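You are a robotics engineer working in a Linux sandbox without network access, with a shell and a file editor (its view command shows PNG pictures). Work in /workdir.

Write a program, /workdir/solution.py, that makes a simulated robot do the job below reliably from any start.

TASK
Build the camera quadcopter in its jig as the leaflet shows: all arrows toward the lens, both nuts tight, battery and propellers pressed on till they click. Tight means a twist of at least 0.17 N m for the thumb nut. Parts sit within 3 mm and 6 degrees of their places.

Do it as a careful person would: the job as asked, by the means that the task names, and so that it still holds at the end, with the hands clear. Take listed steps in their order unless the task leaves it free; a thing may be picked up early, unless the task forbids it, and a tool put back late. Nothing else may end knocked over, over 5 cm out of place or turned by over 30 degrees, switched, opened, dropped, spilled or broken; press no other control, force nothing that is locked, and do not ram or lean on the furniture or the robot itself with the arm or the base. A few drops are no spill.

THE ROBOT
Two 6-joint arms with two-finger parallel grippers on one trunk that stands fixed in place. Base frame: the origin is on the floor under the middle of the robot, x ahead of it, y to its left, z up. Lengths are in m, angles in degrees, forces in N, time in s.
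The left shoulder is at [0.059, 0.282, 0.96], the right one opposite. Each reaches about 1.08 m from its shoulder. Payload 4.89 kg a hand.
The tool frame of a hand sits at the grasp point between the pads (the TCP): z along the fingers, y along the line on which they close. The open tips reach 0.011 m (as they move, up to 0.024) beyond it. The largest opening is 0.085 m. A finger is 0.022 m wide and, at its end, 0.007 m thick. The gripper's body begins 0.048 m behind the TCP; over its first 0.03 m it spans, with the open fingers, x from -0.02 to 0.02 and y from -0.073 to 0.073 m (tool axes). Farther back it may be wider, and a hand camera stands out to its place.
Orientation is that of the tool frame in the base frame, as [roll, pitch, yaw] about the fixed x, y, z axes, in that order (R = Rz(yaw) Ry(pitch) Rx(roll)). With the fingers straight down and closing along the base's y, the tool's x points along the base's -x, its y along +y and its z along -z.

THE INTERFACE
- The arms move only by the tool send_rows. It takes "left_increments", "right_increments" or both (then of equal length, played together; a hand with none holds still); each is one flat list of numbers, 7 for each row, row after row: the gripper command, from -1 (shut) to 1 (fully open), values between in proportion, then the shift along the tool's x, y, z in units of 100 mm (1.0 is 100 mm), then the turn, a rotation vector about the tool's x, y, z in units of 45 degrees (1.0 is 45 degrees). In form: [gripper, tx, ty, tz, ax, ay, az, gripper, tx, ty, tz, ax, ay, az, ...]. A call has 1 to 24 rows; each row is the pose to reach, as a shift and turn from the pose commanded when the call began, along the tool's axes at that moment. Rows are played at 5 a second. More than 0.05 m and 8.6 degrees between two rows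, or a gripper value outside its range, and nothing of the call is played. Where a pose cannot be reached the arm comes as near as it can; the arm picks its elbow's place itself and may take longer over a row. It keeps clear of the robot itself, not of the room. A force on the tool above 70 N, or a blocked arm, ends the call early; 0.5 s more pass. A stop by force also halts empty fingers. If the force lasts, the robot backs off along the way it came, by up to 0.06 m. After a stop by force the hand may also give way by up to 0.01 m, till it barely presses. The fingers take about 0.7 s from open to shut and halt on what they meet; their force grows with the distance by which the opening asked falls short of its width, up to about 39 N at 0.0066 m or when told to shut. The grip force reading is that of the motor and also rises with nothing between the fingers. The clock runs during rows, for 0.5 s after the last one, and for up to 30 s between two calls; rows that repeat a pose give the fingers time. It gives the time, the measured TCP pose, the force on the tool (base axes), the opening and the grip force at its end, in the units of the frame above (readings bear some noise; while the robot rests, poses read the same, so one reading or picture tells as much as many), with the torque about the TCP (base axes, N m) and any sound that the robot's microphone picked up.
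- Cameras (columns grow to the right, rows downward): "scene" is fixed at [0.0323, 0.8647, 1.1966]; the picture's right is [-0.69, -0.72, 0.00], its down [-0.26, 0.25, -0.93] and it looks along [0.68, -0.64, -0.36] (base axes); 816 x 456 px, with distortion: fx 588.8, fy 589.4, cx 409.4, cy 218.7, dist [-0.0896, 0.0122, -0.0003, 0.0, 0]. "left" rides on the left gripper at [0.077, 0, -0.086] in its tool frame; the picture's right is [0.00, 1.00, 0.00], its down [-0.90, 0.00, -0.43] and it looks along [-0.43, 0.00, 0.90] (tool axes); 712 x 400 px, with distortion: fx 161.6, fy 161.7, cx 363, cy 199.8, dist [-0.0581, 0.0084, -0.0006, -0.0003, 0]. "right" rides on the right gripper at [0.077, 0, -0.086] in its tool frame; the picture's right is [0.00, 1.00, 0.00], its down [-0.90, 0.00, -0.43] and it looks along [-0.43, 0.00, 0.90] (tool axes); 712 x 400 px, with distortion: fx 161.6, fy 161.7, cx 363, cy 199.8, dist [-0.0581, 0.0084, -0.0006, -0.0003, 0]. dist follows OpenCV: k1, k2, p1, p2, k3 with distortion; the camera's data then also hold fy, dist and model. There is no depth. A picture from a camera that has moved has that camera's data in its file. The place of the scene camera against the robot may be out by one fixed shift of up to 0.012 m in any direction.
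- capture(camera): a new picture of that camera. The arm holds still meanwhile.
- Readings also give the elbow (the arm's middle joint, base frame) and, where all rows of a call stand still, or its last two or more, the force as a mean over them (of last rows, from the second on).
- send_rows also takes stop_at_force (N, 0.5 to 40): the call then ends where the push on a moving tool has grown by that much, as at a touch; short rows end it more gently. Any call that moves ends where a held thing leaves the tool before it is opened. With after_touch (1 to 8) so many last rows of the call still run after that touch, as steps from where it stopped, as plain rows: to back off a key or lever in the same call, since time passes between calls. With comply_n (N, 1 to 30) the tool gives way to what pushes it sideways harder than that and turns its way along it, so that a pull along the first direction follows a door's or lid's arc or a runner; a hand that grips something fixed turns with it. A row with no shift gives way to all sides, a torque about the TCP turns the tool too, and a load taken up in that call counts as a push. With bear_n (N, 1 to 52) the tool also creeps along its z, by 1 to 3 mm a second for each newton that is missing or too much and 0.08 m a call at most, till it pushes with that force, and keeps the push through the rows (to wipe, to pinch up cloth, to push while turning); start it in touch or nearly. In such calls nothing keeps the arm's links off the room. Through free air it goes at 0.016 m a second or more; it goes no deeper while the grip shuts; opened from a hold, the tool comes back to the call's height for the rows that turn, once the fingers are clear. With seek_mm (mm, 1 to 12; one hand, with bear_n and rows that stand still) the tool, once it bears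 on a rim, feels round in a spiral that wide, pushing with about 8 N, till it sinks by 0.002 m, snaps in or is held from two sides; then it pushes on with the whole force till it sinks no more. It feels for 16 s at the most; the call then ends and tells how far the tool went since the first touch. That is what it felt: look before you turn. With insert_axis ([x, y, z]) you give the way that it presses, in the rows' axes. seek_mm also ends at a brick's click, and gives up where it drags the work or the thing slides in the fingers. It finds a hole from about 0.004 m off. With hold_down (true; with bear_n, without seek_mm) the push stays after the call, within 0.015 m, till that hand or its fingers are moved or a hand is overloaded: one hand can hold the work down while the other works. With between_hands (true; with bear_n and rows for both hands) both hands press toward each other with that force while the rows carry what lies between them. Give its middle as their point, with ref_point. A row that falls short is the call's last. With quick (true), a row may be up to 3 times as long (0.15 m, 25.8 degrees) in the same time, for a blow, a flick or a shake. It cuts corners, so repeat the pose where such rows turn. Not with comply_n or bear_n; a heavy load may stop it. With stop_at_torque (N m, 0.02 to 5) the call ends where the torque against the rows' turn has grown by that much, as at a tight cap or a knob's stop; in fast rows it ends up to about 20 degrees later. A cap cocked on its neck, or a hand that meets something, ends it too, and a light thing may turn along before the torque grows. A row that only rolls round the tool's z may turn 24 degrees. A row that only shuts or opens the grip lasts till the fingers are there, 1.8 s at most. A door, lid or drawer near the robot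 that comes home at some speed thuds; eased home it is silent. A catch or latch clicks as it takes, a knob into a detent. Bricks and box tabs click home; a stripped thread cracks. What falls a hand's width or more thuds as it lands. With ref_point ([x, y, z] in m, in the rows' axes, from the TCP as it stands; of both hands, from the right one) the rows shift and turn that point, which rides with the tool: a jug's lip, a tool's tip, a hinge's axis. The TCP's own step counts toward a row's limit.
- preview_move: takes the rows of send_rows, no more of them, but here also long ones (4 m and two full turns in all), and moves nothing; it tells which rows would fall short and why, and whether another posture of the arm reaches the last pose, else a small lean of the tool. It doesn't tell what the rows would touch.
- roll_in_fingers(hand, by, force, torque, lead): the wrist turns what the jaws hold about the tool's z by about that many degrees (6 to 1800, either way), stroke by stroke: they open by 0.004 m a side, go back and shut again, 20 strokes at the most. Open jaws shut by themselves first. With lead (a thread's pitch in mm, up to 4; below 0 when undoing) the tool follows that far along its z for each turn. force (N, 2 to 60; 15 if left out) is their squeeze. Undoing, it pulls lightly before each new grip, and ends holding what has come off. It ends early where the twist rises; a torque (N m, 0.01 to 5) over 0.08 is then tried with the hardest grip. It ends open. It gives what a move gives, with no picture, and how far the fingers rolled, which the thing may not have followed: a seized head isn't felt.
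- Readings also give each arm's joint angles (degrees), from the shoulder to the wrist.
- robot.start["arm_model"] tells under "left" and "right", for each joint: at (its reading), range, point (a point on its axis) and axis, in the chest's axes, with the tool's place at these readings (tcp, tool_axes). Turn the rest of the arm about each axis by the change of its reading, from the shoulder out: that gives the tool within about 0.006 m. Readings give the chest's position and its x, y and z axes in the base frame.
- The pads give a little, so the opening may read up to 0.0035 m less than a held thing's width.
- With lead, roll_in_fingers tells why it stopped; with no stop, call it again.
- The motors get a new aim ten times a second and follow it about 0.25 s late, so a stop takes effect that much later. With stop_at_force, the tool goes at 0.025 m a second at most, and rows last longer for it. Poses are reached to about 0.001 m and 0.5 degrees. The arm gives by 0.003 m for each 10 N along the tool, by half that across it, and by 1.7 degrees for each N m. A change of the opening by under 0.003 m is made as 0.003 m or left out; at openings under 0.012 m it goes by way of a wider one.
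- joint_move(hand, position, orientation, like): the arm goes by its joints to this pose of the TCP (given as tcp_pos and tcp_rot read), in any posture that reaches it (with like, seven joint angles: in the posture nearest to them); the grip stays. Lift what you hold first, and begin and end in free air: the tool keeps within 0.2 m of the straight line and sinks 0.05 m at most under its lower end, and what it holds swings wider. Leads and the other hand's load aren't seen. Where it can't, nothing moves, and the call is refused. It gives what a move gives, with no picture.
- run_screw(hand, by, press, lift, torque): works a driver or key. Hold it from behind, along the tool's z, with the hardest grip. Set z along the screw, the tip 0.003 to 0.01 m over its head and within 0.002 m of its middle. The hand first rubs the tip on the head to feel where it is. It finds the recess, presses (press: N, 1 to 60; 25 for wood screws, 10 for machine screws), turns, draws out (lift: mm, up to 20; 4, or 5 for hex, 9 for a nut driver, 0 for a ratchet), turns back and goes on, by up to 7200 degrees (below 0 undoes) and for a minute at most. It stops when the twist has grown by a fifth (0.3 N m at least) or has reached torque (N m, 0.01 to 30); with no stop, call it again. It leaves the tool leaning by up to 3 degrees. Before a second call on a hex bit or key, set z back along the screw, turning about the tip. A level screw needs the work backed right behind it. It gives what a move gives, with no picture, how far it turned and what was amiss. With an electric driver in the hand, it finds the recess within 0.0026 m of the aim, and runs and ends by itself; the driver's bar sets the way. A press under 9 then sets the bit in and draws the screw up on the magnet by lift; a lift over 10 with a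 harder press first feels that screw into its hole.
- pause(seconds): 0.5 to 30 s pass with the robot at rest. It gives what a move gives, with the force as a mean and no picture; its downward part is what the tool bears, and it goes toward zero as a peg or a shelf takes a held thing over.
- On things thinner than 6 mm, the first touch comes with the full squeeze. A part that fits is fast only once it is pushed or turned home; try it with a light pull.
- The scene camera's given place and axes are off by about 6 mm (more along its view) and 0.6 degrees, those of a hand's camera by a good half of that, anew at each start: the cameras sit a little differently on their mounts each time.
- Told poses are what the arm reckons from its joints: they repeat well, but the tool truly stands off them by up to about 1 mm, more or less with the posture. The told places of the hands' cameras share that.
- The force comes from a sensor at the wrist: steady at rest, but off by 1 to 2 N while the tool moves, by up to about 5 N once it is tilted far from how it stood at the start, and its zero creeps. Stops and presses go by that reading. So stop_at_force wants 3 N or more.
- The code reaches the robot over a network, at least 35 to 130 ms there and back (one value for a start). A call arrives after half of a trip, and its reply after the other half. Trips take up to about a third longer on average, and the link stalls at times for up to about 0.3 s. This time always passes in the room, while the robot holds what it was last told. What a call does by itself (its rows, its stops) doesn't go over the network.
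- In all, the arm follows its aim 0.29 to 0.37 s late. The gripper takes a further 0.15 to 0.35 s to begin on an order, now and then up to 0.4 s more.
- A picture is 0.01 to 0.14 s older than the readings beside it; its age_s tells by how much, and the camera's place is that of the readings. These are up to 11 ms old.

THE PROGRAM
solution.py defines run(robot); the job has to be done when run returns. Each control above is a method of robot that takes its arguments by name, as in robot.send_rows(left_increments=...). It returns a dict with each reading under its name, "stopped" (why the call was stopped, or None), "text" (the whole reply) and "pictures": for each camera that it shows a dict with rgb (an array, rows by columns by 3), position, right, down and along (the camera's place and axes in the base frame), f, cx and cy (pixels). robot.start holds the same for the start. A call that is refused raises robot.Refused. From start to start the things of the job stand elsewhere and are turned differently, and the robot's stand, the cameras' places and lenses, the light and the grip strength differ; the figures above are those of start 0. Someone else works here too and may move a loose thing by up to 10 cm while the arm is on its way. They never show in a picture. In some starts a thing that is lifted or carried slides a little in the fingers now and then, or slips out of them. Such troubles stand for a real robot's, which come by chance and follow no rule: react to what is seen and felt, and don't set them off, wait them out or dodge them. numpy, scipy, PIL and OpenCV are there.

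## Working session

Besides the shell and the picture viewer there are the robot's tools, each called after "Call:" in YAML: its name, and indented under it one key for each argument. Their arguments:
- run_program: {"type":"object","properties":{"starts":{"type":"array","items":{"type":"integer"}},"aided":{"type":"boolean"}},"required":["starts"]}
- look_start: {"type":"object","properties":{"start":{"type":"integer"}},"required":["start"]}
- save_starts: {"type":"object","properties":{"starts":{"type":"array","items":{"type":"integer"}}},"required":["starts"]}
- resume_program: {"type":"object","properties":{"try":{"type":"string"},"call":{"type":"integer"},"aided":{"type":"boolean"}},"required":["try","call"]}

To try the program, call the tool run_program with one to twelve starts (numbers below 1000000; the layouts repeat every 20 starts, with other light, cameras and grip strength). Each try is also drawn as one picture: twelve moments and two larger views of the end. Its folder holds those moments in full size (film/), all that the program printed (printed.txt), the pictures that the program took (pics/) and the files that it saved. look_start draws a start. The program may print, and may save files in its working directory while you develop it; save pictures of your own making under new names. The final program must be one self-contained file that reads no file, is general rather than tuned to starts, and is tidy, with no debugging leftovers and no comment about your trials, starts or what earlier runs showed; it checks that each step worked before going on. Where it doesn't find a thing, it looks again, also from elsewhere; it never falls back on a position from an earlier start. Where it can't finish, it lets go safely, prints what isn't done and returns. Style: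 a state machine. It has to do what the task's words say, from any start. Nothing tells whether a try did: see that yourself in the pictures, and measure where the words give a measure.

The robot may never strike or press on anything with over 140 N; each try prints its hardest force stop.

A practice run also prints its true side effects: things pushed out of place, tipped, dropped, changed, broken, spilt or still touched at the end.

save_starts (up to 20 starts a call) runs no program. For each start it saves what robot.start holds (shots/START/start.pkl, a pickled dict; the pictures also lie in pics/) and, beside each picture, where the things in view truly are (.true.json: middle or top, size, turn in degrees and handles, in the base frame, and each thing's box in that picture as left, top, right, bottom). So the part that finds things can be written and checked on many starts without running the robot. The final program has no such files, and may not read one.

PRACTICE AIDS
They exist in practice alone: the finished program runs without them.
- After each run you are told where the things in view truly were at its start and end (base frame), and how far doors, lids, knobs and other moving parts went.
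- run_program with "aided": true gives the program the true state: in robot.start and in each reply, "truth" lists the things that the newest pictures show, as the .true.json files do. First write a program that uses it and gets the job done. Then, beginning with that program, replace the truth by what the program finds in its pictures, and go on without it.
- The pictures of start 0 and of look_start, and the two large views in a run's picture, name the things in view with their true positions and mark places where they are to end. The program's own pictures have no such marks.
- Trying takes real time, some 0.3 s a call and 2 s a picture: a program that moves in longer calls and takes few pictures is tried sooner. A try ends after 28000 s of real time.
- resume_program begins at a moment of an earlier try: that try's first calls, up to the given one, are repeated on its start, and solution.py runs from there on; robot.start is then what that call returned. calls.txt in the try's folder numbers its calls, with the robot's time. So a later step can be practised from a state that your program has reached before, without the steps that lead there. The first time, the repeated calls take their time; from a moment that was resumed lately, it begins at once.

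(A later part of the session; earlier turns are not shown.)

```bash
cd /workdir && cat dev/src/i_plan.py dev/src/j_look.py
```

```text
from h_world import *  # DEV


# ---------------------------------------------------------------- how each part is held, and where it goes

class Grip:
    """A way to hold a part: the pads reach down to a spot (mm), turned by yaw and pitched about their line."""

    def __init__(self, spot, width, yaw, pitch, cost, aside=0.0):
        rotation = turn(Z, yaw) @ DOWN @ turn(Y, pitch)
        rising = rotation[:, 0] * np.sign(rotation[2, 0])
        tip = np.array(spot) + aside * rotation[:, 0] + rising * np.r_[[6 * (abs(pitch) < 45)] * 2, 11.2]
        self.tool = frame(rotation, tip * MM - tip_reach(width * MM) * rotation[:, 2])
        self.width, self.pitch, self.cost = width * MM, abs(pitch), cost + abs(pitch) / 12


def grips(spots, width, yaws, cost=0.0, pitches=(0, 12, 24, 36), aside=0.0):
    """Grips at each of the spots, the earlier spots preferred."""
    return [Grip(spot, width, yaw, pitch, cost + 0.25 * rank, aside) for rank, spot in enumerate(spots)
            for yaw in yaws for pitch in sorted({sign * p for p in pitches for sign in (-1, 1)})]


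ONE, ACROSS, SQUARE, ROUND = (0,), (0, 180), (0, 90, 180, 270), range(0, 360, 20)
BOARD_GRIPS = grips([(0, 0, 1.5), (0, 0, 3.5)], 40.2, ACROSS) + grips([(0, 0, 1.5), (0, 0, 3.5)], 40.2, (90, 270), 0.5)
HUB_GRIPS = grips([(0, 0, 1.5), (0, 0, 3.5), (0, 0, 5.5)], 14, ONE)
GRIPS = {ARM: grips([(x, 0, low) for low in (1.5, 3.5) for x in (47, 42, 80, 30, 68)], 15.8, ACROSS)
              + grips([(MOTOR, 0, 14)], 29.4, ROUND, 4),
         CLAMP: grips([(x, 0, 0.6) for x in (5, -5, 15, -15, 28, -28)], 56.2, ACROSS) + grips([(66, 0, 4)], 26.6, SQUARE, 4),
         SPEED: BOARD_GRIPS, FLIGHT: BOARD_GRIPS, GREEN: HUB_GRIPS, ORANGE: HUB_GRIPS,
         LENS: grips([(0, 0, 10), (0, 0, 13)], 19.6, ACROSS),
         SLEEVE: [grip for aside in (0, -4, 4) for grip in grips([(0, 0, 11)], 12.7, ONE, abs(aside) / 10, aside=aside)]
                 + grips([(0, 0, 8), (0, 0, 4)], 12.7, ONE, 2, (48, 60)),
         DECK: grips([(0, 0, 0.5), (6, 0, 0.5), (-6, 0, 0.5), (0, 0, 3)], 36.6, ACROSS),
         NUT: grips([(0, 0, 8.5), (0, 0, 5)], 24.6, ONE, pitches=(0, 3, 12, 24, 36, 44)),
         BATTERY: grips([(0, 0, 10), (8, 0, 10), (-8, 0, 10)], 29.6, ONE) + grips([(0, 0, 10)], 56.4, (90,), 4)}


def presses(top):
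    """Ways to press on a part's top: the fingertips, a little apart, leave room for a shaft."""
    return [Grip((0, 0, top), 8, 0, pitch, 0, 5 * np.sign(pitch)) for pitch in (0, 12, -12, 24, -24, 36, -36)]


PRESSES = {BATTERY: presses(22.3), GREEN: presses(13), ORANGE: presses(13)}


class Step:
    """One part to be fitted: its seat in the jig, and how far over it (mm) it meets its guides and may come to rest."""

    def __init__(self, stage, kind, seat, entry, rest=1.6, yaw=0.0, turns=None, pitch=36, carrier=None):
        self.stage, self.kind, self.entry, self.rest, self.pitch = stage, kind, entry * MM, rest * MM, pitch
        self.seat, self.turns = frame(turn(Z, yaw), np.array(seat) * MM), turns or kind.spins
        self.carrier, self.part = carrier, None


def leaflet_steps():
    arms = [Step(1, ARM, (0, 0, 18), 9.5, yaw=np.degrees(np.arctan2(j, i))) for i, j in CORNERS]
    return [*arms,
            Step(2, CLAMP, (0, 0, 28.4), 43.6),
            Step(3, SPEED, (0, 0, 31.5), 21),
            Step(4, LENS, (66, 0, 31.5), 8.2),
            Step(5, FLIGHT, (0, 0, 40.8), 12),
            *[Step(6, SLEEVE, (STUD * side, 0, 31.5), 40.5) for side in (-1, 1)],
            Step(7, DECK, (0, 0, 57.8), 14.2),
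            *[Step(8, NUT, (STUD * side, 0, 61), 11, rest=6.5, pitch=3) for side in (-1, 1)],
            Step(9, BATTERY, (0, 0, 61), 8, rest=2.6),
            *[Step(10, ORANGE if i == j else GREEN, (MOTOR, 0, 29.5), 14.5, rest=3.5, turns=range(0, 360, 30), carrier=arm)
              for (i, j), arm in zip(CORNERS, arms)]]


# ---------------------------------------------------------------- choosing what to do next

class Access:
    """A hand with a grip on a part at some pose: what it costs, how wide the fingers may open, what is in the way."""

    def __init__(self, hand, grip, pose, cost):
        self.hand, self.grip, self.pose, self.cost = hand, grip, pose, cost
        self.tool = pose @ grip.tool
        self.opening, self.blockers = None, None


class Move:
    """A part's way from where it lies to a step's seat or, with no step, to a free place on the table."""

    def __init__(self, part, cost, taking, leaving, step=None):
        self.part, self.cost, self.taking, self.leaving, self.step = part, cost, taking, leaving, step
        self.hand = taking.hand


class Planner:
    """Finds hands, grips and free places by which a part can be taken and put."""

    BLOCKED, DETOUR, FRESH = 8, 4, 2

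    def __init__(self, world):
        self.world, self.seen = world, None

    def reachable(self, grip_list, poses, rise=0.03, hands=None):
        """Every hand and grip that reaches one of the (pose, cost) pairs, the cheapest first."""
        options, pairs = [], list(itertools.product(poses, grip_list))
        tools = np.array([pose @ grip.tool for (pose, _), grip in pairs])
        lean = np.degrees(np.arccos(np.clip(-tools[:, 2, 2], -1, 1)))
        for hand in hands or self.world.hands:
            slack, roll = hand.posture(tools)
            slack = np.minimum(slack, hand.posture(frame(origin=rise * Z) @ tools)[0])
            strain = lean / 30 + np.maximum(0, 1 - slack / 0.05) + np.maximum(0, abs(roll) - 120) / 60 + abs(roll) / 1000
            options += [Access(hand, pairs[i][1], pairs[i][0][0], pairs[i][0][1] + strain[i])
                        for i in np.flatnonzero((slack > 3 * MM) & (lean < 63))]
        return sorted(options, key=lambda access: access.cost)

    def check(self, access, part, margins):
        """Whether the fingers have room, if need be once loose things are cleared away; completes the access."""
        if access.blockers is None:
            world, tool, width = self.world, access.tool, access.grip.width
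            access.blockers, shut = [], hand_bodies(tool, width)
            fixed = world.cloud(world.things(part, *world.loose), tool[:3, 3], 0.25)
            loose = {thing: world.cloud([thing], tool[:3, 3], 0.15) for thing in world.loose if thing is not part}
            best = np.inf
            for rank, margin in enumerate(margins if world.height(shut) > 0.2 * MM else ()):
                bodies = shut[:1] + hand_bodies(tool, width + 2 * margin)
                rooms = {thing: world.room(bodies, cloud, 3 * MM) for thing, cloud in loose.items() if len(cloud)}
                blockers = [thing for thing, room in rooms.items() if room < 0.6 * MM]
                room = min([world.room(bodies, fixed, 3 * MM)] + [rooms[thing] for thing in rooms if thing not in blockers])
                cost = 0.4 * rank + 0.3 * (3 - room / MM) + self.BLOCKED * len(blockers)
                if room > 0.4 * MM and cost < best:
                    best, access.opening, access.blockers = cost, width + 2 * margin, blockers
                if best < 0.4 * (rank + 1):
                    break
            access.cost += best
        return access.cost < np.inf

    def in_the_way(self, part, pose, rise):
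        """The loose things that a part would meet on its way straight up from a pose."""
        bodies = [(part.model, shifted(pose, lift * Z)) for lift in np.arange(rise, 0.045, 0.003)]
        return [thing for thing in self.world.loose if thing is not part
                and self.world.room(bodies, self.world.cloud([thing]), 2 * MM) < 1.5 * MM]

    def takings(self, part, pose=None):
        poses = [((part.pose if pose is None else pose) @ frame(turn(Z, yaw)), 0) for yaw in part.kind.spins]
        accesses = self.reachable(GRIPS[part.kind], poses)
        for access in accesses:
            access.cost += self.FRESH * (self.seen != (part, access.hand))
        return sorted(accesses, key=lambda access: access.cost)

    def can_take(self, access, part):
        return self.check(access, part, (5 * MM, 3.5 * MM, 2.2 * MM))

    def can_leave(self, access, part):
        return self.check(access, part, (3 * MM, 1.8 * MM))

    def seatings(self, step):
        seat = (step.carrier.part if step.carrier else self.world.jig).pose @ step.seat
        poses = [(seat @ frame(turn(Z, yaw)), 0.02 * abs(wrap(2 * yaw)) * bool(step.carrier)) for yaw in step.turns]
        return self.reachable([grip for grip in GRIPS[step.kind] if grip.pitch <= step.pitch], poses, step.entry + 6 * MM)

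    def cheapest(self, accesses, usable, part, limit=np.inf):
        """The access that costs least once its room is counted, if any is usable below the limit."""
        best = None
        for access in accesses:
            if access.cost < limit - 0.3 and usable(access, part) and access.cost < limit:
                best, limit = access, access.cost
        return best

    def best_move(self, part, takings, leavings, step=None):
        """The cheapest way, if any, to take a part and leave it again with one hand and grip."""
        best, limit, groups = None, np.inf, {}
        for side, accesses in enumerate((takings, leavings)):
            for access in accesses:
                groups.setdefault((access.hand, access.grip), ([], []))[side].append(access)
        pairs = [(grip.cost + ends[0][0].cost + ends[1][0].cost, grip, *ends)
                 for (_, grip), ends in groups.items() if all(ends)]
        for least, grip, takings, leavings in sorted(pairs, key=lambda pair: pair[0]):
            if least > limit - 0.3:
                break
            taking = self.cheapest(takings, self.can_take, part, limit - grip.cost)
            leaving = taking and self.cheapest(leavings, self.can_leave, part, limit - grip.cost - taking.cost)
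            if leaving:
                limit = grip.cost + taking.cost + leaving.cost
                best = Move(part, limit, taking, leaving, step)
        return best

    def free_places(self, part):
        """(pose, cost) pairs at which a part could stand upright on the bare table."""
        world, step, places = self.world, 5 * MM, []
        grid = plan_grid(world.jig.pose[:3, 3], (0.45, 0.7), step)

        def cells(points):
            return tuple(np.clip(np.rint((points[..., k] - grid[0, 0, k]) / step), 0, grid.shape[1 - k] - 1).astype(int)
                         for k in (1, 0))

        bare = inset(world.rim, grid) > 0.015
        bare[cells(world.cloud(world.things(part)))] = False
        room, spots = ndimage.distance_transform_edt(bare) * step, grid[::4, ::4].reshape(-1, 3)
        detour = sum(np.linalg.norm((spots - end)[:, :2], axis=1) for end in (part.centre, world.jig.pose[:3, 3]))
        strain = np.maximum(0, np.mean([np.linalg.norm((spots - hand.base)[:, :2], axis=1) for hand in world.hands], 0) - 0.66)
        for yaw in range(0, part.kind.period or 360, 30):
            pose = lying(part.model, turn(Z, yaw))
            least = room[cells(spots[:, None] + apply(pose, part.model.skin[::7]))].min(1)
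            costs = 2 * detour + 12 * strain + 60 * np.maximum(0, 0.045 - least)
            good = np.flatnonzero(least > 0.019)
            places += [(shifted(pose, spots[i]), costs[i]) for i in good[np.argsort(costs[good])][:150:3]]
        return sorted(places, key=lambda place: place[1])

    def relay(self, part, takings, onward=None):
        """A move to a free place; with onward (accesses to a seat), one from which the part can go on to that seat."""
        best, tries = None, 0
        for pose, cost in self.free_places(part) if self.cheapest(takings, self.can_take, part) else ():
            if best and (tries > 12 or cost > best.cost):
                break
            move = self.best_move(part, takings, self.reachable(GRIPS[part.kind], [(pose, cost)]))
            if move and onward:
                sequel = self.best_move(part, self.takings(part, pose), onward)
                move.cost += sequel.cost - self.FRESH if sequel else np.inf
            tries += bool(best)
            if move and move.cost < (best.cost if best else np.inf):
                best = move
        return best

    def putting_down(self, move):
        """A move that takes the part now held to a free place instead."""
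        leavings = self.reachable([move.taking.grip], self.free_places(move.part), hands=[move.hand])
        leaving = self.cheapest(leavings, self.can_leave, move.part, self.BLOCKED)
        return leaving and Move(move.part, leaving.cost, move.taking, leaving)

    def unhindered(self, move, waiting=()):
        """The move itself or, if loose things hinder it, a move that clears one of them away."""
        if not move:
            return None
        part, blockers = move.part, move.taking.blockers + move.leaving.blockers
        for thing in blockers + self.in_the_way(part, part.pose, 4 * MM) + self.in_the_way(part, move.leaving.pose, 0):
            clearing = thing not in waiting and self.unhindered(self.relay(thing, self.takings(thing)), (*waiting, part))
            if clearing:
                return clearing
        return None if blockers else move

    def next_move(self, step):
        """The move that brings a step nearest to being done, if there is one."""
        world, seatings = self.world, self.seatings(step)
        strays = [thing for thing in world.loose if world.on_jig(thing)]
        for stray in strays:
            move = stray.kind is not step.kind and self.unhindered(self.relay(stray, self.takings(stray)))
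            if move:
                return move
        takings = {part: self.takings(part) for part in world.loose if part.kind is step.kind}
        moves = [self.best_move(part, takings[part], seatings, step) for part in takings if tilt(part.pose) < 25]
        moves = [move for move in moves if move]
        if min((move.cost for move in moves), default=np.inf) > self.FRESH + self.DETOUR + 2:
            for move in filter(None, (self.relay(part, takings[part], seatings) for part in takings)):
                move.cost += self.DETOUR
                moves.append(move)
        moves.sort(key=lambda move: (move.part not in strays, move.cost))
        return next(filter(None, map(self.unhindered, moves)), None)
from i_plan import *  # DEV


# ---------------------------------------------------------------- looking round

SLIDING = (np.array([1, 0.3, 2]) * MM, (0.2, 3, 0.3))


def facing(direction):
    """Fingers down, with the camera looking along this direction."""
    return turn(Z, np.degrees(np.arctan2(direction[1], direction[0]))) @ DOWN


def upright(tool):
    """The nearest rotation to the tool's with the fingers no more than 20 degrees from straight down."""
    lean = 180 - tilt(tool)
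    return tool[:3, :3] if lean < 20 else turn(np.cross(tool[:3, 2], -Z), lean - 20) @ tool[:3, :3]


class Lookout:
    """Takes pictures with the hands' cameras and keeps the world up to date with them."""

    def __init__(self, world):
        self.world = world

    def find_jig(self):
        for ahead, lean in ((0.65, 12), (0.75, 20), (0.55, 5)):
            views = []
            for hand in sorted(self.world.hands, key=lambda hand: hand.pose[1, 3] * hand.outward):
                hand.move(frame(turn(Y, -lean) @ DOWN, (ahead, 0.19 * hand.outward, 1.02)), pace=2)
                views.append(hand.look())
            pose, match = find_jig(views)
            if match > 0.45:
                self.world.jig, self.world.fixtures = Thing(JIG, pose), [Thing(UNSEEN, pose)]
                return True
        return False

    def circle_jig(self, hand):
        """Views of the jig from several sides."""
        centre, views = self.world.jig.pose[:3, 3], []
        radial = unit((centre - hand.base) * [1, 1, 0])
        for yaw, short, height, lean in ((-80, 0.05, 0.17, 0), (0, 0.15, 0.15, 25), (0, 0.04, 0.19, 0),
                                         (70, 0.1, 0.17, 15), (140, 0.03, 0.16, 0)):
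            ahead = turn(Z, yaw * hand.outward) @ radial
            views += self.world.observe(hand, centre, centre - short * ahead + height * Z,
                                        turn(np.cross(ahead, Z), lean) @ facing(ahead), 0.07)
        return views

    def sweep(self, hand, shift=0.0):
        """Views of the hand's half of the table."""
        views = []
        for row, aside in enumerate((0.44, 0.27, 0.09)):
            for ahead in (-0.17, -0.01, 0.15)[::-1 if row % 2 else 1]:
                spot = self.world.jig.pose[:3, 3] + (ahead + shift / 2, (aside + shift) * hand.outward, 0)
                views += self.world.observe(hand, spot, spot + 0.2 * Z, facing(X), 0.06)
        return views

    def touch_table(self, hand, views):
        """The table's height, felt at a bare spot near the jig."""
        world = self.world
        plan = Plan(views, world.jig.pose[:3, 3], (0.22, 0.4), 5 * MM)
        spots = plan.grid[ndimage.distance_transform_edt(np.pad(plan.layer("table", 0) > 0.6, 1))[1:-1, 1:-1] * plan.step > 0.034]
        spots = spots[np.argsort(np.linalg.norm(spots - world.jig.pose[:3, 3] + 0.1 * X, axis=1))]
        for spot in spots[::10][:4]:
            hand.opening = 22 * MM
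            tool = frame(facing(spot - hand.base), spot + tip_reach(hand.opening) * Z)
            if hand.reaches(shifted(tool, 0.07 * Z)):
                world.travel(hand, shifted(tool, 0.05 * Z))
                touched = (hand.feel(shifted(tool, 4 * MM * Z), -Z, 5 * MM, 4)
                           or hand.feel(shifted(tool, -5 * MM * Z), -Z, 0.5 * MM, 3))
                note("touch", hand.side, (hand.pose[:3, 3] - tool[:3, 3]) / MM, hand.force, hand.width / MM)  # DEV
                height = hand.pose[2, 3] - tip_reach(hand.width)
                hand.move(shifted(tool, 0.05 * Z))
                if touched and abs(height - world.table) < 3 * MM:
                    return height
        return world.table

    def calibrate(self, hand, first):
        """Learn how the hand's camera sits. Gives the views taken, which cover the hand's half of the table."""
        world, agreed = self.world, self.world.jig.pose
        close = self.circle_jig(hand)
        world.jig.pose, hand.mount, match = calibrate(close, agreed, hand.mount, 10 * MM)
        note("calibrated", hand.side, world.jig.pose[:3, 3] / MM, mmdeg(difference(hand.mount, np.eye(4))), match)  # DEV
        if match < 0.35:
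            world.jig.pose, hand.mount = agreed, np.eye(4)
            raise Setback(f"the {hand.side} camera does not show the jig as it should")
        views = close + self.sweep(hand)
        felt = shifted(world.jig.pose, (self.touch_table(hand, views) - world.table) * Z)
        felt, hand.mount, match = calibrate(close, felt, hand.mount, 0.003 * MM)
        note("felt", hand.side, felt[:3, 3] / MM, mmdeg(difference(hand.mount, np.eye(4))), match)  # DEV
        world.jig.pose = frame(turn(Z, heading(felt)), felt[:3, 3]) if first else agreed
        hand.bias = world.jig.pose[:3, 3] - felt[:3, 3]
        hand.pose = shifted(hand.pose, hand.bias)
        for view in views:
            view.tool, view.screens = shifted(view.tool, hand.bias), [(model, shifted(pose, hand.bias)) for model, pose in view.screens]
            view.remount(hand.mount)
        return views

    def map_table(self, views):
        """Find the table's rim, the leaflet and the trays."""
        world = self.world
        plan = Plan(views, apply(world.jig.pose, (-0.03, 0, 0)), (0.29, 0.63), 5 * MM)
        world.rim = plan.tabletop()
        pose, match = find_leaflet(views, world.jig.pose)
        world.fixtures = [Thing(LEAFLET, pose)] if match > 0.35 else world.fixtures
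        for kind in TRAYS:
            world.fixtures += search(kind, 1, plan, world.things(), world.rim)

    def missing(self, kind):
        return kind.count - sum(thing.kind is kind for thing in self.world.things())

    def find_parts(self, views, centre, half):
        """Add to the world those missing parts that the views show round a point."""
        world = self.world
        plan = Plan(views, np.r_[centre[:2], world.table], half)
        for kind in PARTS:
            if self.missing(kind):
                world.loose += search(kind, self.missing(kind), plan, world.things(), world.rim)

    def close_views(self, hand, centre, like, size, count):
        views = []
        for ahead, aside in ((0.015, 0.03), (0.04, -0.03), (-0.005, -0.01))[:count]:
            views += self.world.observe(hand, centre, centre + like @ (ahead, aside, 0) + 0.125 * Z, like, size, 0.14)
        return views

    def remeasure(self, part, views):
        """Bring a loose part's pose up to date. False if the views don't show it there."""
        world = self.world
        others = world.things(part)
        tried = [refine(Thing(part.model, part.pose @ lookalike, part.kind), views, others, world.table, (7, 5, 3, 2, 1.5), 1)
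                 for lookalike in part.kind.lookalikes]
        best = max(tried, key=lambda thing: thing.quality)
        note("remeasure", part.kind.name, len(views), [round(t.quality, 2) for t in tried], mmdeg(difference(best.pose, part.pose)), tilt(best.pose))  # DEV
        if best.quality > PLAUSIBLE:
            part.pose, part.quality = best.pose, best.quality
        return best.quality > PLAUSIBLE

    def inspect(self, hand, part, like):
        """Measure a loose part and its neighbours from near by. False, and the part forgotten, if it is not there."""
        world = self.world
        views = self.close_views(hand, part.centre, like, min(part.model.radius, 0.04), 2 if tilt(part.pose) < 1 else 3)
        if not views:
            raise Setback(f"the {hand.side} camera can't get near the {part.kind.name}")
        if not self.remeasure(part, views):
            world.loose.remove(part)
            self.look_round(hand, part.centre)
            return False
        show(views, part.model, part.pose, screens_near(part, world.things()))  # DEV
        for other in world.loose:
            near = other is not part and other.gap(part.centre[None])[0] < 0.045
            if near and len(best_views(views, other.centre, 2)) == 2:
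                self.remeasure(other, views)
        return True

    def look_round(self, hand, centre):
        """Look for missing parts in the surroundings of a point."""
        views, centre = [], np.r_[centre[:2], self.world.table]
        like = facing(centre - hand.base)
        for i, j in CORNERS:
            spot = centre + like @ (0.06 * i, 0.06 * j, 0)
            views += self.world.observe(hand, spot, spot + 0.2 * Z, like, 0.06)
        self.find_parts(views, centre, 0.17)

    def look_everywhere(self, shift):
        """Forget where the loose parts lie, and search the whole table for them."""
        world, views = self.world, []
        for hand in world.hands:
            views += self.sweep(hand, shift)
        world.loose = []
        self.find_parts(views, apply(world.jig.pose, (-0.03, 0, 0)), (0.27, 0.6))

    def learn_hold(self, hand, level):
        """See how the part just gripped sits in the fingers, and how it looks there."""
        model, view = hand.load.model, hand.look().balance(self.world.jig.pose)
        spread = (np.array([0.15, 0.7, 0.1]) * MM, (0.1, 0.1, 0.7)) if level else (np.array([0.5, 0.7, 0.5]) * MM, (1, 1.5, 1.5))
        nominal = hand.hold  # DEV
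        hand.hold = fit(model, hand.hold, [view.aboard()], (4, 3, 2, 1.5), spread)[0]
        hand.sight, outlines = fit(model, hand.hold, [view.aboard()], (3, 2, 1.5), SLIDING)
        note("hold", mmdeg(difference(hand.hold @ (m := frame(origin=model.centre)), nominal @ m)), "sight", mmdeg(difference(hand.sight @ m, nominal @ m)), quality(outlines))  # DEV
        show([view], model, view.tool @ hand.hold)  # DEV
        return quality(outlines)

    def watch_hold(self, hand, views):
        """Follow a slide of the held part in the fingers. Gives how far its farthest point has moved."""
        model, aboard = hand.load.model, [view.aboard() for view in views]
        tip = frame(origin=(tip_reach(hand.width) - 4 * MM) * Z)
        slides = [tip @ frame(turn(Y, pitch), drop * MM * Z) @ inverse(tip) for pitch in (0, -12, 12) for drop in (0, 4, 8)]
        fits = [fit(model, slide @ hand.sight, aboard, (4, 3, 2, 1.5), SLIDING) for slide in slides]
        merits = [quality(outlines) * (1 if rank else 1.2) for rank, (_, outlines) in enumerate(fits)]
        sight = fits[np.argmax(merits)][0]
        before, after = (apply(pose, model.vertices) for pose in (hand.sight, sight))
        pixels = np.linalg.norm(aboard[0].project(after) - aboard[0].project(before), axis=1).mean()
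        note("slide", mmdeg(difference(sight @ (m := frame(origin=model.centre)), hand.sight @ m)), "px", pixels, np.array(merits))  # DEV
        show(views[-1:], model, views[-1].tool @ sight)  # DEV
        if pixels < 1:
            return 0.0
        hand.hold, hand.sight = sight @ inverse(hand.sight) @ hand.hold, sight
        return np.linalg.norm(after - before, axis=1).max()

    def views_beside(self, hand, hover):
        """Views of a seat from both sides of a hover over it, past the held part."""
        world, views = self.world, []
        cloud = world.cloud(world.things(hand.load), hover[:3, 3], 0.35)
        for side in sorted((1, -1), key=lambda side: side * hover[:3, 1] @ (hover[:3, 3] - hand.pose[:3, 3])):
            poses = [shifted(hover, unit(hover[:3, 0] * [1, 1, 0]) * -back + hover[:3, 1] * side * aside + rise * Z)
                     for aside, back, rise in itertools.product((0.028, 0.012, 0), (0.035, 0), (0, 0.015, 0.03))]
            pose = next((pose for pose in poses if hand.reaches(pose) and world.clearance(hand, pose, cloud, 6 * MM) > 4 * MM), hover)
            world.travel(hand, pose, settle=2)
            views.append(hand.look().balance(world.jig.pose))
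        return views

    def measure_seat(self, step, views, part, pose):
        """How a step's seat has to be moved to agree with views that also show a part, at a pose for each view."""
        world = self.world
        if step.carrier:
            anchors, model, place = [step.carrier.part], ARM.model, step.carrier.part.pose
        else:
            anchors, place = [world.jig] + [thing for thing in world.seated if thing.kind is not ARM], world.jig.pose
            model = Model([solid.moved(inverse(place) @ thing.pose) for thing in anchors for solid in thing.model.solids])
        screens = screens_near(Thing(model, place), world.things(part, *anchors))
        views = [copy.copy(view) for view in views]
        for view in views:
            view.screens = view.screens + [(part.model, pose(view))]
        seen, outlines = fit(model, place, views, (4, 3, 2, 1.5), (np.array([2, 2, 0.3]) * MM, (0.03, 0.03, 1.5)), screens)
        note("seat", mmdeg(difference(seen @ step.seat, place @ step.seat)), support(outlines))  # DEV
        show(views, model, seen, screens)  # DEV
        return seen @ inverse(place)
```

```bash
cd /workdir && cat dev/src/c_models.py dev/src/c_hand_shape.py dev/src/d_edges.py
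```

```text
from c_hand_shape import *  # DEV


# ---------------------------------------------------------------- the kit (mm; +x toward the lens, +z up)

CORNERS = [(1, 1), (-1, 1), (-1, -1), (1, -1)]
STUD, MOTOR = 44, 110


def pin(x, y, radius, low, high):
    return prism(circle(x, y, radius)[::6], low, high, "metal", edges="")


def jig_model():
    solids = [prism(oblong(-100, 100, -100, 100, 12.4), 0, 6, "grey", step=6),
              prism(oblong(-60, 84, -32.5, 32.5), 6, 14, "grey", edges=""),
              prism(oblong(-56, 80, -28.3, 28.3, 5), 14, 18, "dark", edges="t", step=3),
              *arrow(58.2, 65.6, 74, 2.55, 7.1, 18)]
    for side in (-1, 1):
        solids += [prism(oblong(x0, x1, 28.5 * side, 32.5 * side), 14, 21, "grey", edges="")
                   for x0, x1 in ((51, 79), (-60, -48))]
        solids += [prism(oblong(12 + 68.3 * side, 12 + 72.3 * side, -21, 21), 14, 21, "grey", edges=""),
                   pin(STUD * side, 0, 3, 18, 72)]
    for i, j in CORNERS:
        solids.append(prism(circle(77.78 * i, 77.78 * j, 14), 6, 18, "white", step=2))
        solids += [pin(r * i * 0.7071, r * j * 0.7071, 2.3, 18, 27.5) for r in (20, 36)]
    return Model(solids)


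def arm_model():
    return Model([prism(oblong(13.3, 100, -7.9, 7.9, 1.5), 0, 10.3, "dark", bevel=0.4),
                  prism(circle(MOTOR, 0, 15.5), 0, 10.3, "dark", bevel=0.4),
                  prism(circle(MOTOR, 0, 14.7), 10.3, 27.5, "dark", edges="tw"),
                  prism(oblong(52.4, 59.6, -8.45, 8.45), 9.7, 11.1, "white", edges="t", step=1),
                  mark(circle(20, 0, 2.55), 10.3, "hole"), mark(circle(36, 0, 2.55), 10.3, "hole"),
                  pin(MOTOR, 0, 13, 27.5, 29), pin(MOTOR, 0, 5, 29, 31), pin(MOTOR, 0, 2.5, 31, 44)])


def clamp_model():
    walls = [oblong(53, 79.1, 10.7, 13.3), oblong(53, 79.1, -13.3, -10.7),
             oblong(53, 55.6, -13.3, 13.3), oblong(76.5, 79.1, -13.3, 13.3)]
    return Model([prism(oblong(-56, 80, -28.1, 28.1, 6.5), 0, 3, "grey", "metal", edges="t", step=2),
                  *[mark(circle(STUD * side, 0, 3.15), 3, "hole") for side in (-1, 1)],
                  *[prism(wall, 3, 11.2, "blue", bevel=0.5) for wall in walls],
                  *[pin(15.25 * i, 15.25 * j, 1.65, 3, 24) for i, j in CORNERS]])


def board_model(colour):
    return Model([prism(oblong(-20.1, 20.1, -20.1, 20.1, 3.5), 0, 9.3, colour, bevel=0.3),
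                  *[mark(circle(15.25 * i, 15.25 * j, 1.85), 9.3, "hole") for i, j in CORNERS],
                  *arrow(-3.9, 3.7, 12.7, 2.8, 7.7, 9.3)])


def camera_model():
    lens = frame(turn(Y, 90), (0, 0, 13.7 * MM))
    return Model([prism(oblong(-9.75, 9.75, -9.8, 9.8, 1.2), 0, 22, "dark", bevel=1, step=1),
                  prism(circle(0, 0, 5), 9.75, 13.8, "dark", place=lens, edges="w"),
                  prism(circle(0, 0, 6.5), 13.8, 20.1, "dark", place=lens, bevel=0.5, step=1)])


def ring_model(radius, height, bore, colour, edges):
    return Model([prism(circle(0, 0, radius), 0, height, colour, edges=edges, bevel=0.3, step=1),
                  mark(circle(0, 0, bore), height, "hole"), mark(circle(0, 0, bore), 0, "hole", facing=-1)])


def deck_model():
    solids = [prism(oblong(-56, 73.6, -18.2, 18.2, 6), 0, 3.2, "dark", step=2, bevel=0.3),
              *arrow(59.1, 64.4, 71.1, 2.1, 6, 3.2)]
    for side in (-1, 1):
        solids += [mark(circle(STUD * side, 0, 3.2), 3.2, "hole"),
                   prism(oblong(-17.6, 17.6, 15.2 * side, 18.3 * side), 3.2, 11.2, "blue", bevel=0.7),
                   prism(oblong(29.5 * side, 32.6 * side, -10.8, 10.8), 3.2, 7, "blue", bevel=0.7)]
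    return Model(solids)


def battery_model():
    return Model([prism(oblong(-24.5, 24.5, -14.6, 14.6), 0, 22.7, "yellow", bevel=1),
                  *[prism(oblong(24.5 * side, 28.2 * side, -14.6, 14.6), 0, 22.7, "dark", bevel=1) for side in (-1, 1)]])


def propeller_model(colour, hand):
    # Along a blade: the radius, then how far aside and how high its leading and its trailing edge lie.
    stations = [(6.5, 3.3, 6.7, -2.6, 3.3), (12, 4.9, 7.1, -3.9, 3.2), (18, 7.2, 7.6, -5.8, 2.8), (25, 8.2, 7.6, -6.9, 2.5),
                (33, 7.6, 7.2, -6.5, 3), (41, 6.2, 6.4, -5.4, 3.7), (47, 4.4, 5.9, -4.1, 4.3), (51.3, 1, 5, -1, 5)]
    solids = [prism(circle(0, 0, 7), 0, 13, colour, step=1),
              mark(circle(0, 0, 2.55), 13, "hole"), mark(circle(0, 0, 2.55), 0, "hole", facing=-1)]
    for side in (-1, 1):
        chords = np.array([[(r * side, y1 * side * hand, z1), (r * side, y2 * side * hand, z2)]
                           for r, y1, z1, y2, z2 in stations])
        for inner, outer in itertools.pairwise(chords):
            piece = lump([point + lift * Z for point in (*inner, *outer) for lift in (-0.3, 0.3)], colour)
            piece.rims = np.array([np.r_[(a + (b - a) * share) * MM, unit(b - a), np.zeros(6)]
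                                   for a, b in zip(inner, outer) for share in (1 / 6, 1 / 2, 5 / 6)])
            solids.append(piece)
    return Model(solids)


def tray_model(length, width, height, pins=(), rails=()):
    return Model([prism(oblong(-length, length, -width, width), 0, height, "pink", step=5, bevel=0.5),
                  *[pin(x, y, 2.5, height, 15) for x, y in pins],
                  *[prism(oblong(-70, 70, y - 5, y + 5), height, 13, "pink", edges="") for y in rails]])


JIG = jig_model()
LEAFLET = Model([lump([(x, y, z) for y in (-216, 216) for x, z in ((5, 0), (-85, 270), (-195, 0))], "white")])
UNSEEN = Model([lump([(x, y, z) for y in (-300, 300) for x, z in ((-140, 0), (-210, 270), (-400, 0))], "white")])


class Kind:
    """One sort of thing: how many there are, after what turn it looks the same, and how else it may lie."""

    def __init__(self, name, model, count=1, period=360, rests=(), square=False):
        self.name, self.model, self.count, self.period = name, model, count, period
        self.rests = [np.eye(3), *rests]
        self.spins = range(0, 360, period or 20)
        self.lookalikes = [frame(turn(Z, yaw)) for yaw in range(0, 360, 90 if square else 360)]


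class Thing:
    """A model at a pose."""

    def __init__(self, model, pose, kind=None):
        self.model, self.pose, self.kind = model, pose, kind
        self.quality, self.placed = 1.0, (None, None)

    @property
    def centre(self):
        return apply(self.pose, self.model.centre)

    @property
    def skin(self):
        if self.placed[0] is not self.pose:
            self.placed = self.pose, apply(self.pose, self.model.skin)
        return self.placed[1]

    def gap(self, points):
        return self.model.gap(apply(inverse(self.pose), points))


ON_SIDE, ASLANT = turn(X, 90), turn(X, 45)
TRAYS = [Kind("propeller board", tray_model(114, 33.7, 8, pins=[(x, 0) for x in (-84, -28, 28, 84)]), period=180),
         Kind("plate rest", tray_model(74, 74, 4, rails=(-35, 35)), period=180),
         Kind("hardware board", tray_model(44.7, 44.7, 8, pins=[(28 * i, 28 * j) for i, j in CORNERS]), period=90)]
ARM = Kind("motor arm", arm_model(), 4)
CLAMP = Kind("clamp plate", clamp_model())
DECK = Kind("top deck", deck_model())
BATTERY = Kind("battery", battery_model(), period=180)
SPEED = Kind("speed controller", board_model("red"), square=True)
FLIGHT = Kind("flight controller", board_model("purple"), square=True)
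GREEN = Kind("green propeller", propeller_model("green", 1), 2, 180, [ON_SIDE])
ORANGE = Kind("orange propeller", propeller_model("orange", -1), 2, 180, [ON_SIDE])
NUT = Kind("thumb nut", ring_model(12, 14, 3.1, "red", "tw"), 2, 0, [ASLANT])
SLEEVE = Kind("spacer sleeve", ring_model(6.35, 26.3, 3.15, "yellow", "tbw"), 2, 0, [ON_SIDE])
LENS = Kind("flight camera", camera_model(), square=True)
PARTS = [ARM, CLAMP, DECK, BATTERY, SPEED, FLIGHT, GREEN, ORANGE, NUT, SLEEVE, LENS]
from b_solids import *  # DEV


# ---------------------------------------------------------------- the shape of a hand

FULL_OPENING = 85 * MM
DOWN = np.diag([-1.0, 1.0, -1.0])
CAMERA = frame(turn(Y, -25.5) @ turn(Z, 90), (77 * MM, 0, -86 * MM))


def tip_reach(opening):
    """How far the fingertips stand beyond the TCP at this opening."""
    return (11 + 57 * (np.sqrt(1 - ((opening / MM / 2 - 5.1) / 57) ** 2) - 0.755)) * MM


@functools.lru_cache(maxsize=None)
def hand_shape(millimetres):
    """The gripper and its camera in the tool frame, at an opening in whole millimetres."""
    w, tip = millimetres / 2, tip_reach(millimetres * MM) / MM
    swing = np.radians(46) * (1 - millimetres / 85)
    crank = np.array([30.6 + 32 * np.cos(swing - 0.13), -83.5 + 32 * np.sin(swing - 0.13)])
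    sections = [(11.2, [(w, tip), (w + 7.5, tip), (w + 8.5, tip - 18), (w + 8.5, tip - 38), (w, tip - 38)]),
                (8.5, [(w + 7, tip - 9), (w + 12, tip - 13), (w + 15, tip - 40), (w + 7, tip - 40)]),
                (14, [(w + 1, tip - 39), (w + 13, tip - 37), (w + 30, tip - 45), (w + 32, tip - 54), (w + 1, tip - 50)]),
                (14, [(w + 32, tip - 49), (w + 10, tip - 49), crank + (8, 2), crank + (3, -8), (25, -90)]),
                (20, [(w + 1, tip - 41), (w + 12, tip - 39), (w + 15, tip - 46), (21, -80), (6, -80)])]
    solids = [lump([(x, side * y, z) for x in (-half, half) for y, z in outline], "hand")
              for side in (-1, 1) for half, outline in sections]
    solids.append(lump([(x * i, y * j, z) for i in (-1, 1) for j in (-1, 1)
                        for x, y, z in ((20, 24, -48), (26, 34, -78), (38, 42, -105))], "hand"))
    return Model(solids)


WRIST = Model([prism(circle(0, 0, 45), -300, -100, "hand", edges=""),
               lump([(x, y, z) for x in (35, 98) for y in (-22, 22) for z in (-125, -80)], "hand")])


def hand_bodies(tool, opening):
    return [(hand_shape(int(round(min(opening, FULL_OPENING) / MM))), tool), (WRIST, tool)]
from c_hand_shape import *  # DEV


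# ---------------------------------------------------------------- pictures, and edges in them

# Neighbouring edge points err together: all those of a fit count as this many measurements.
INDEPENDENT = 20

# For each colour, the mix of red, green and blue that falls on leaving a patch of it.
FADES = {"dark": (-1, -1, -1), "hole": (-1, -1, -1), "white": (1, 1, 1), "green": (-1.5, 2, -0.7),
         "orange": (1.5, -0.9, -1), "red": (1.2, -1.5, -0.4), "purple": (0.3, -1.5, 1.2), "blue": (-1.6, 0, 1.2),
         "yellow": (0.9, 0.5, -1.9), "pink": (1.2, -1.6, 0.6), "grey": (-1, 0, 1.2)}

# Each colour against the table top's, in logarithms: lightness and its spread; red less green, yellow less blue,
# and their spread along and across the line from the table's colour.
TINTS = {"table": (-0.1, 0.25, 0, 0, 0.045, 0.045), "grey": (-0.05, 0.25, -0.11, -0.22, 0.05, 0.04),
         "dark": (-1.2, 0.35, -0.07, -0.15, 0.11, 0.09), "white": (0.4, 0.15, -0.09, -0.15, 0.05, 0.05),
         "pink": (-0.1, 0.3, 0.2, -0.1, 0.05, 0.05), "blue": (-0.7, 0.4, -0.45, -0.8, 0.2, 0.1),
         "purple": (-0.8, 0.4, 0.25, -0.7, 0.22, 0.11), "red": (-1.0, 0.4, 1.05, 0.53, 0.33, 0.14),
         "orange": (-0.5, 0.4, 0.5, 0.8, 0.25, 0.1), "yellow": (-0.4, 0.4, 0.12, 0.75, 0.25, 0.08),
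         "green": (-0.6, 0.45, -0.7, 0.09, 0.22, 0.11)}
TINT_AXES = np.array([(1 / 3, 1 / 3, 1 / 3), (1, -1, 0), (0.5, 0.5, -1)])
TINT_LOW, TINT_STEP, TINT_SHAPE = np.array([-1.6, -1.0, -1.2]), np.array([0.1, 0.025, 0.025]), (24, 100, 100)


def tint_table():
    """For each colour, its chance at each cell of the space of tints."""
    light, red, yellow = (np.indices(TINT_SHAPE).reshape(3, -1).T * TINT_STEP + TINT_LOW).T
    likelihoods = []
    for level, spread, a, b, along, across in TINTS.values():
        cos, sin = unit([a + 1e-9, b])
        distance = (((light - level) / spread) ** 2 + (((red - a) * cos + (yellow - b) * sin) / along) ** 2
                    + (((yellow - b) * cos - (red - a) * sin) / across) ** 2)
        likelihoods.append((1 + distance / 8) ** -6)
    chances = dict(zip(TINTS, (likelihoods / (np.sum(likelihoods, axis=0) + 0.003)).astype(np.float32)))
    grey, dark, white = chances["grey"], chances["dark"], chances["white"]
    return dict(chances, grey=grey + 0.8 * white, dark=dark + 0.25 * grey, white=white + 0.3 * grey,
                pink=chances["pink"] + 0.7 * (dark + chances["blue"]),
                hole=1 / (1 + np.exp(4 * (light + 0.8))).astype(np.float32),
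                metal=1 - chances["table"] - chances["pink"] - chances["green"])


CHANCES = tint_table()


class View:
    """One picture of a hand's camera, with the camera's pose and lens."""

    def __init__(self, picture, tool, mount):
        self.rgb = picture["rgb"]  # DEV
        self.smooth = cv2.GaussianBlur(np.asarray(picture["rgb"], np.float32), (0, 0), 0.6)
        self.tool = tool
        self.focal = np.array([picture["f"], picture.get("fy", picture["f"])])
        self.middle = np.array([picture["cx"], picture["cy"]])
        self.lens = np.asarray(picture.get("dist", np.zeros(5)), float)
        self.size = np.array(self.smooth.shape[1::-1])
        self.screens, self.tints = [], None
        self.remount(mount)

    def remount(self, mount):
        self.mount, self.pose = mount, self.tool @ CAMERA @ mount
        self.eye = self.pose[:3, 3]

    def aboard(self):
        """The same view, in the frame of the tool that took it."""
        view = copy.copy(self)
        view.tool, view.screens = np.eye(4), [(model, inverse(self.tool) @ pose) for model, pose in self.screens[:1]]
        view.remount(self.mount)
        return view

    def project(self, points):
        """Pixels of points in the base frame; far outside the picture for those behind the camera."""
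        local = (points - self.eye) @ self.pose[:3, :3]
        depth = np.maximum(local[..., 2], 1e-4)
        x, y = np.clip(local[..., 0] / depth, -4, 4), np.clip(local[..., 1] / depth, -4, 4)
        k1, k2, p1, p2, k3 = self.lens
        r2 = x * x + y * y
        swell = 1 + r2 * (k1 + r2 * (k2 + r2 * k3))
        return np.stack([x * swell + 2 * p1 * x * y + p2 * (r2 + 2 * x * x),
                         y * swell + 2 * p2 * x * y + p1 * (r2 + 2 * y * y)], -1) * self.focal + self.middle

    def rays(self, pixels):
        matrix = np.array([[self.focal[0], 0, self.middle[0]], [0, self.focal[1], self.middle[1]], [0, 0, 1]])
        flat = cv2.undistortPointsIter(np.asarray(pixels, float).reshape(-1, 1, 2), matrix, self.lens,
                                       None, None, (cv2.TERM_CRITERIA_COUNT, 20, 0))[:, 0]
        return unit(np.c_[flat, np.ones(len(flat))]) @ self.pose[:3, :3].T

    def balance(self, jig):
        """Tell each pixel's tint from the colour of the table round the jig."""
        spots = np.array([(x, y, 0) for x in np.arange(-0.15, 0.22, 0.015) for y in np.arange(-0.55, 0.55, 0.015)])
        spots = apply(jig, spots[np.abs(spots).max(1) > 0.11])
        spots = spots[self.open(self.project(spots))]
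        nearest = spots[np.argsort(np.linalg.norm(spots - self.eye, axis=1))[:700]]
        tints = cv2.transform(cv2.log(self.smooth + 6), TINT_AXES)
        samples = sample(tints, self.project(nearest)[None])[0] if len(nearest) > 50 else tints[20:200:9, ::9].reshape(-1, 3)
        alike = np.linalg.norm(samples[:, None, 1:] - samples[::5, 1:], axis=2) < 0.035
        tints -= np.median(samples[alike[:, (alike.sum(0) * np.exp(6 * samples[::5, 2].clip(max=0.2))).argmax()]], axis=0)
        cells = np.clip(np.rint((tints - TINT_LOW) / TINT_STEP), 0, np.array(TINT_SHAPE) - 1).astype(np.int32)
        self.tints = (cells[..., 0] * TINT_SHAPE[1] + cells[..., 1]) * TINT_SHAPE[2] + cells[..., 2]
        return self

    def tint_at(self, pixels):
        column, row = np.moveaxis(np.clip(np.rint(pixels), 0, self.size - 1).astype(int), -1, 0)
        return self.tints[row, column]

    def open(self, pixels):
        """Which pixels lie in the part of the picture that the fingers never cover."""
        return self.inside(pixels) & (pixels[..., 1] < self.middle[1] + 0.07 * self.focal[1])

    def inside(self, pixels, margin=0):
        return ((pixels >= margin) & (pixels <= self.size - 1 - margin)).all(-1)

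    def hidden(self, points, screens=()):
        """Which points lie behind the hand itself or behind one of the (model, pose) screens."""
        offsets = points - self.eye
        distance = np.linalg.norm(offsets, axis=1)
        rays = offsets / distance[:, None]
        covered = np.zeros(len(points), bool)
        for model, pose in [*self.screens, *screens]:
            to_centre = apply(pose, model.centre) - self.eye
            rows = np.flatnonzero(to_centre @ to_centre - (rays @ to_centre) ** 2 < model.radius ** 2)
            if len(rows):
                depth = model.cast(apply(inverse(pose), self.eye), rays[rows] @ pose[:3, :3])[0]
                covered[rows] |= depth < distance[rows] - 0.7 * MM
        return covered


def sample(image, pixels):
    """Bilinear samples of an image at an array (rows by columns by 2) of pixels."""
    return cv2.remap(image, pixels.astype(np.float32), None, cv2.INTER_LINEAR, borderMode=cv2.BORDER_REPLICATE)


class Outline:
    """The edges that a model at a pose should show in a view, as points with a way across each."""

    def __init__(self, view, model, pose, screens=(), stride=1):
        eye = apply(inverse(pose), view.eye)
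        rows, owner = model.edges(eye)
        facing = ((rows[:, 6:].reshape(-1, 2, 3) * (eye - rows[:, None, :3])).sum(2) > 0).sum(1)
        shown = (facing == 1) | ((facing == 2) & model.two_tone[owner]) | ~rows[:, 6:].any(1)
        self.index = np.flatnonzero(shown)[::stride]
        points, tangent, wall, cap = rows[self.index].reshape(-1, 4, 3).transpose(1, 0, 2)
        owner = owner[self.index]
        across = unit(np.cross(points - eye, tangent))
        across *= np.where((across * (wall + cap)).sum(1) < 0, -1, 1)[:, None]
        shares = (across * wall).sum(1), (across * cap).sum(1)
        rounding = np.array([s.bevel for s in model.solids])[owner] * (shares[0] + shares[1] - 1)
        points = points - across * np.where((shares[0] > 0) & (shares[1] > 0), rounding, 0)[:, None]

        pixels = view.project(apply(pose, points))
        along = view.project(apply(pose, points + tangent * MM * 0.1)) - pixels
        normal = unit(along[:, ::-1] * [1, -1])
        gain = ((view.project(apply(pose, points + across * MM * 0.1)) - pixels) * normal).sum(1) / (MM * 0.1)
        normal *= np.sign(gain)[:, None]
        gain = np.maximum(np.abs(gain), 1.0)

        probes = points + across * (np.array([-2.2, -0.9, 0.9, 2.2])[:, None] / gain)[..., None]
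        depth, which, face = (a.reshape(4, -1) for a in model.cast(eye, unit(probes - eye).reshape(-1, 3)))
        colour = model.colours(which, face)
        flip = (which[1] != owner) | ((which[2] == owner) & (face[2] != 0))
        depth, which, face, colour = (np.where(flip, a[::-1], a) for a in (depth, which, face, colour))
        sign = np.where(flip, -1.0, 1.0)[:, None]
        distance = np.linalg.norm(points - eye, axis=1)
        keep = ((which[1] == owner) & (colour[1] != colour[2]) & np.isin(colour[1], list(FADES))
                & ((depth[2] > distance - 4 / gain) | (which[2] == owner)) & view.inside(pixels, 4))
        keep[keep] &= ~view.hidden(apply(pose, probes[0][keep]), screens)
        keep[keep] &= ~view.hidden(apply(pose, probes[3][keep]), screens)
        lone = ((colour[0] == colour[1]) & (face[0] == face[1]) & (colour[3] == colour[2]) & (face[3] == face[2]))

        self.view, self.index = view, self.index[keep]
        self.points, self.pixels = apply(pose, points[keep]), pixels[keep]
        self.normal = (normal * sign)[keep]
        self.slope = (across * sign * gain[:, None])[keep] @ pose[:3, :3].T
        self.colour, self.beyond = colour[1][keep], colour[2][keep]
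        self.trust = (np.where(lone, 1.0, 0.3) * np.minimum(1, np.linalg.norm(along, axis=1) * 10))[keep]
        self.offset = self.weight = np.zeros(len(self.points))

    def measure(self, reach):
        """Find each edge in the picture within reach pixels: sets offset (pixels) and weight."""
        if not len(self.points):
            return self
        steps = np.arange(-np.ceil(reach) - 2, np.ceil(reach) + 2.1, 0.5)
        spots = self.pixels[:, None] + self.normal[:, None] * steps[:, None]
        sideways = self.normal[:, None, ::-1] * [0.8, -0.8]
        profile = sum(sample(self.view.smooth, spots + k * sideways) for k in (-1, 0, 1)) / 3
        drop = profile[:, :-2] - profile[:, 2:]
        wide = profile[:, :-6] - profile[:, 6:]
        drop, steps = drop[:, 2:-2], steps[3:-3]
        fade = unit([FADES[c] for c in self.colour])
        polarity = np.clip(np.einsum("nkc,nc->nk", unit(wide), fade) * 4 + 0.3, 0, 1)
        strength = np.linalg.norm(drop, axis=2)
        peaks = np.zeros(strength.shape, bool)
        peaks[:, 1:-1] = (strength[:, 1:-1] >= strength[:, :-2]) & (strength[:, 1:-1] >= strength[:, 2:])
        likeness = self.likeness(spots[:, :-6], spots[:, 6:])
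        merit = np.sqrt(strength) * (0.25 + likeness) * polarity * peaks * np.exp(-0.5 * (steps / reach) ** 2)
        rows, best = np.arange(len(merit)), np.clip(merit.argmax(1), 1, len(steps) - 2)
        before, at, after = (strength[rows, best + k] for k in (-1, 0, 1))
        self.offset = steps[best] + 0.25 * np.clip((after - before) / np.maximum(2 * at - before - after, 1e-6), -1, 1)
        clarity = np.clip((at - 2.5) / 9, 0, 1) * polarity[rows, best] * (merit[rows, best] > 0)
        self.weight = self.trust * clarity * np.minimum(1, 0.4 + 1.5 * likeness[rows, best])
        return self

    def likeness(self, inner, outer):
        """How much more the inner pixels have each edge's colour than the outer ones."""
        likeness = np.full(inner.shape[:-1], 0.5)
        for colour in set(self.colour) if self.view.tints is not None else ():
            rows = self.colour == colour
            inside, outside = (CHANCES[colour][self.view.tint_at(pixels[rows])] for pixels in (inner, outer))
            likeness[rows] = inside * (1 - outside)
        return likeness

    def jacobian(self, about):
        return np.c_[self.slope, np.cross(self.points - about, self.slope)]


def robust_step(jacobian, offset, weight, scale, stiffness, pull):
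    """The step that best explains the offsets, outliers aside, against a prior."""
    step = np.zeros(jacobian.shape[1])
    for widen in (3, 2, 1.4, 1, 1):
        kept = weight / (1 + ((offset - jacobian @ step) / (scale * widen)) ** 2) ** 2
        information = (jacobian.T * kept) @ jacobian + stiffness
        step = np.linalg.solve(information, jacobian.T @ (kept * offset) + stiffness @ pull)
    return step


def fit(model, pose, views, reaches, spread, screens=(), stride=1):
    """The pose at which the model's edges lie on those in the views, and the outlines last measured.

    spread holds how far the pose may stray from the one given, in metres and in degrees (each one figure, or three).
    """
    stiffness = np.diag(0.1 / np.r_[np.ones(3) * spread[0], np.radians(np.ones(3) * spread[1])] ** 2)
    prior, middle = pose, frame(origin=model.centre)
    for reach in reaches:
        outlines = [Outline(view, model, pose, screens, stride).measure(reach) for view in views]
        about = apply(pose, model.centre)
        jacobian = np.vstack([o.jacobian(about) for o in outlines])
        offset, weight = np.concatenate([o.offset for o in outlines]), np.concatenate([o.weight for o in outlines])
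        step = robust_step(jacobian, offset, weight * INDEPENDENT / max(INDEPENDENT, weight.sum()),
                           max(0.35, reach / 4), stiffness, difference(prior @ middle, pose @ middle))
        pose = nudged(pose @ middle, step) @ inverse(middle)
        for outline in outlines:
            outline.offset = outline.offset - outline.jacobian(about) @ step
    return pose, outlines


def support(outlines, within=0.7):
    """The share of the expected edges that the pictures show where they should be."""
    met = sum((np.minimum(o.weight * 2, o.trust) * np.exp(-(o.offset / within) ** 2)).sum() for o in outlines)
    return met / (sum(o.trust.sum() for o in outlines) + 5)
```

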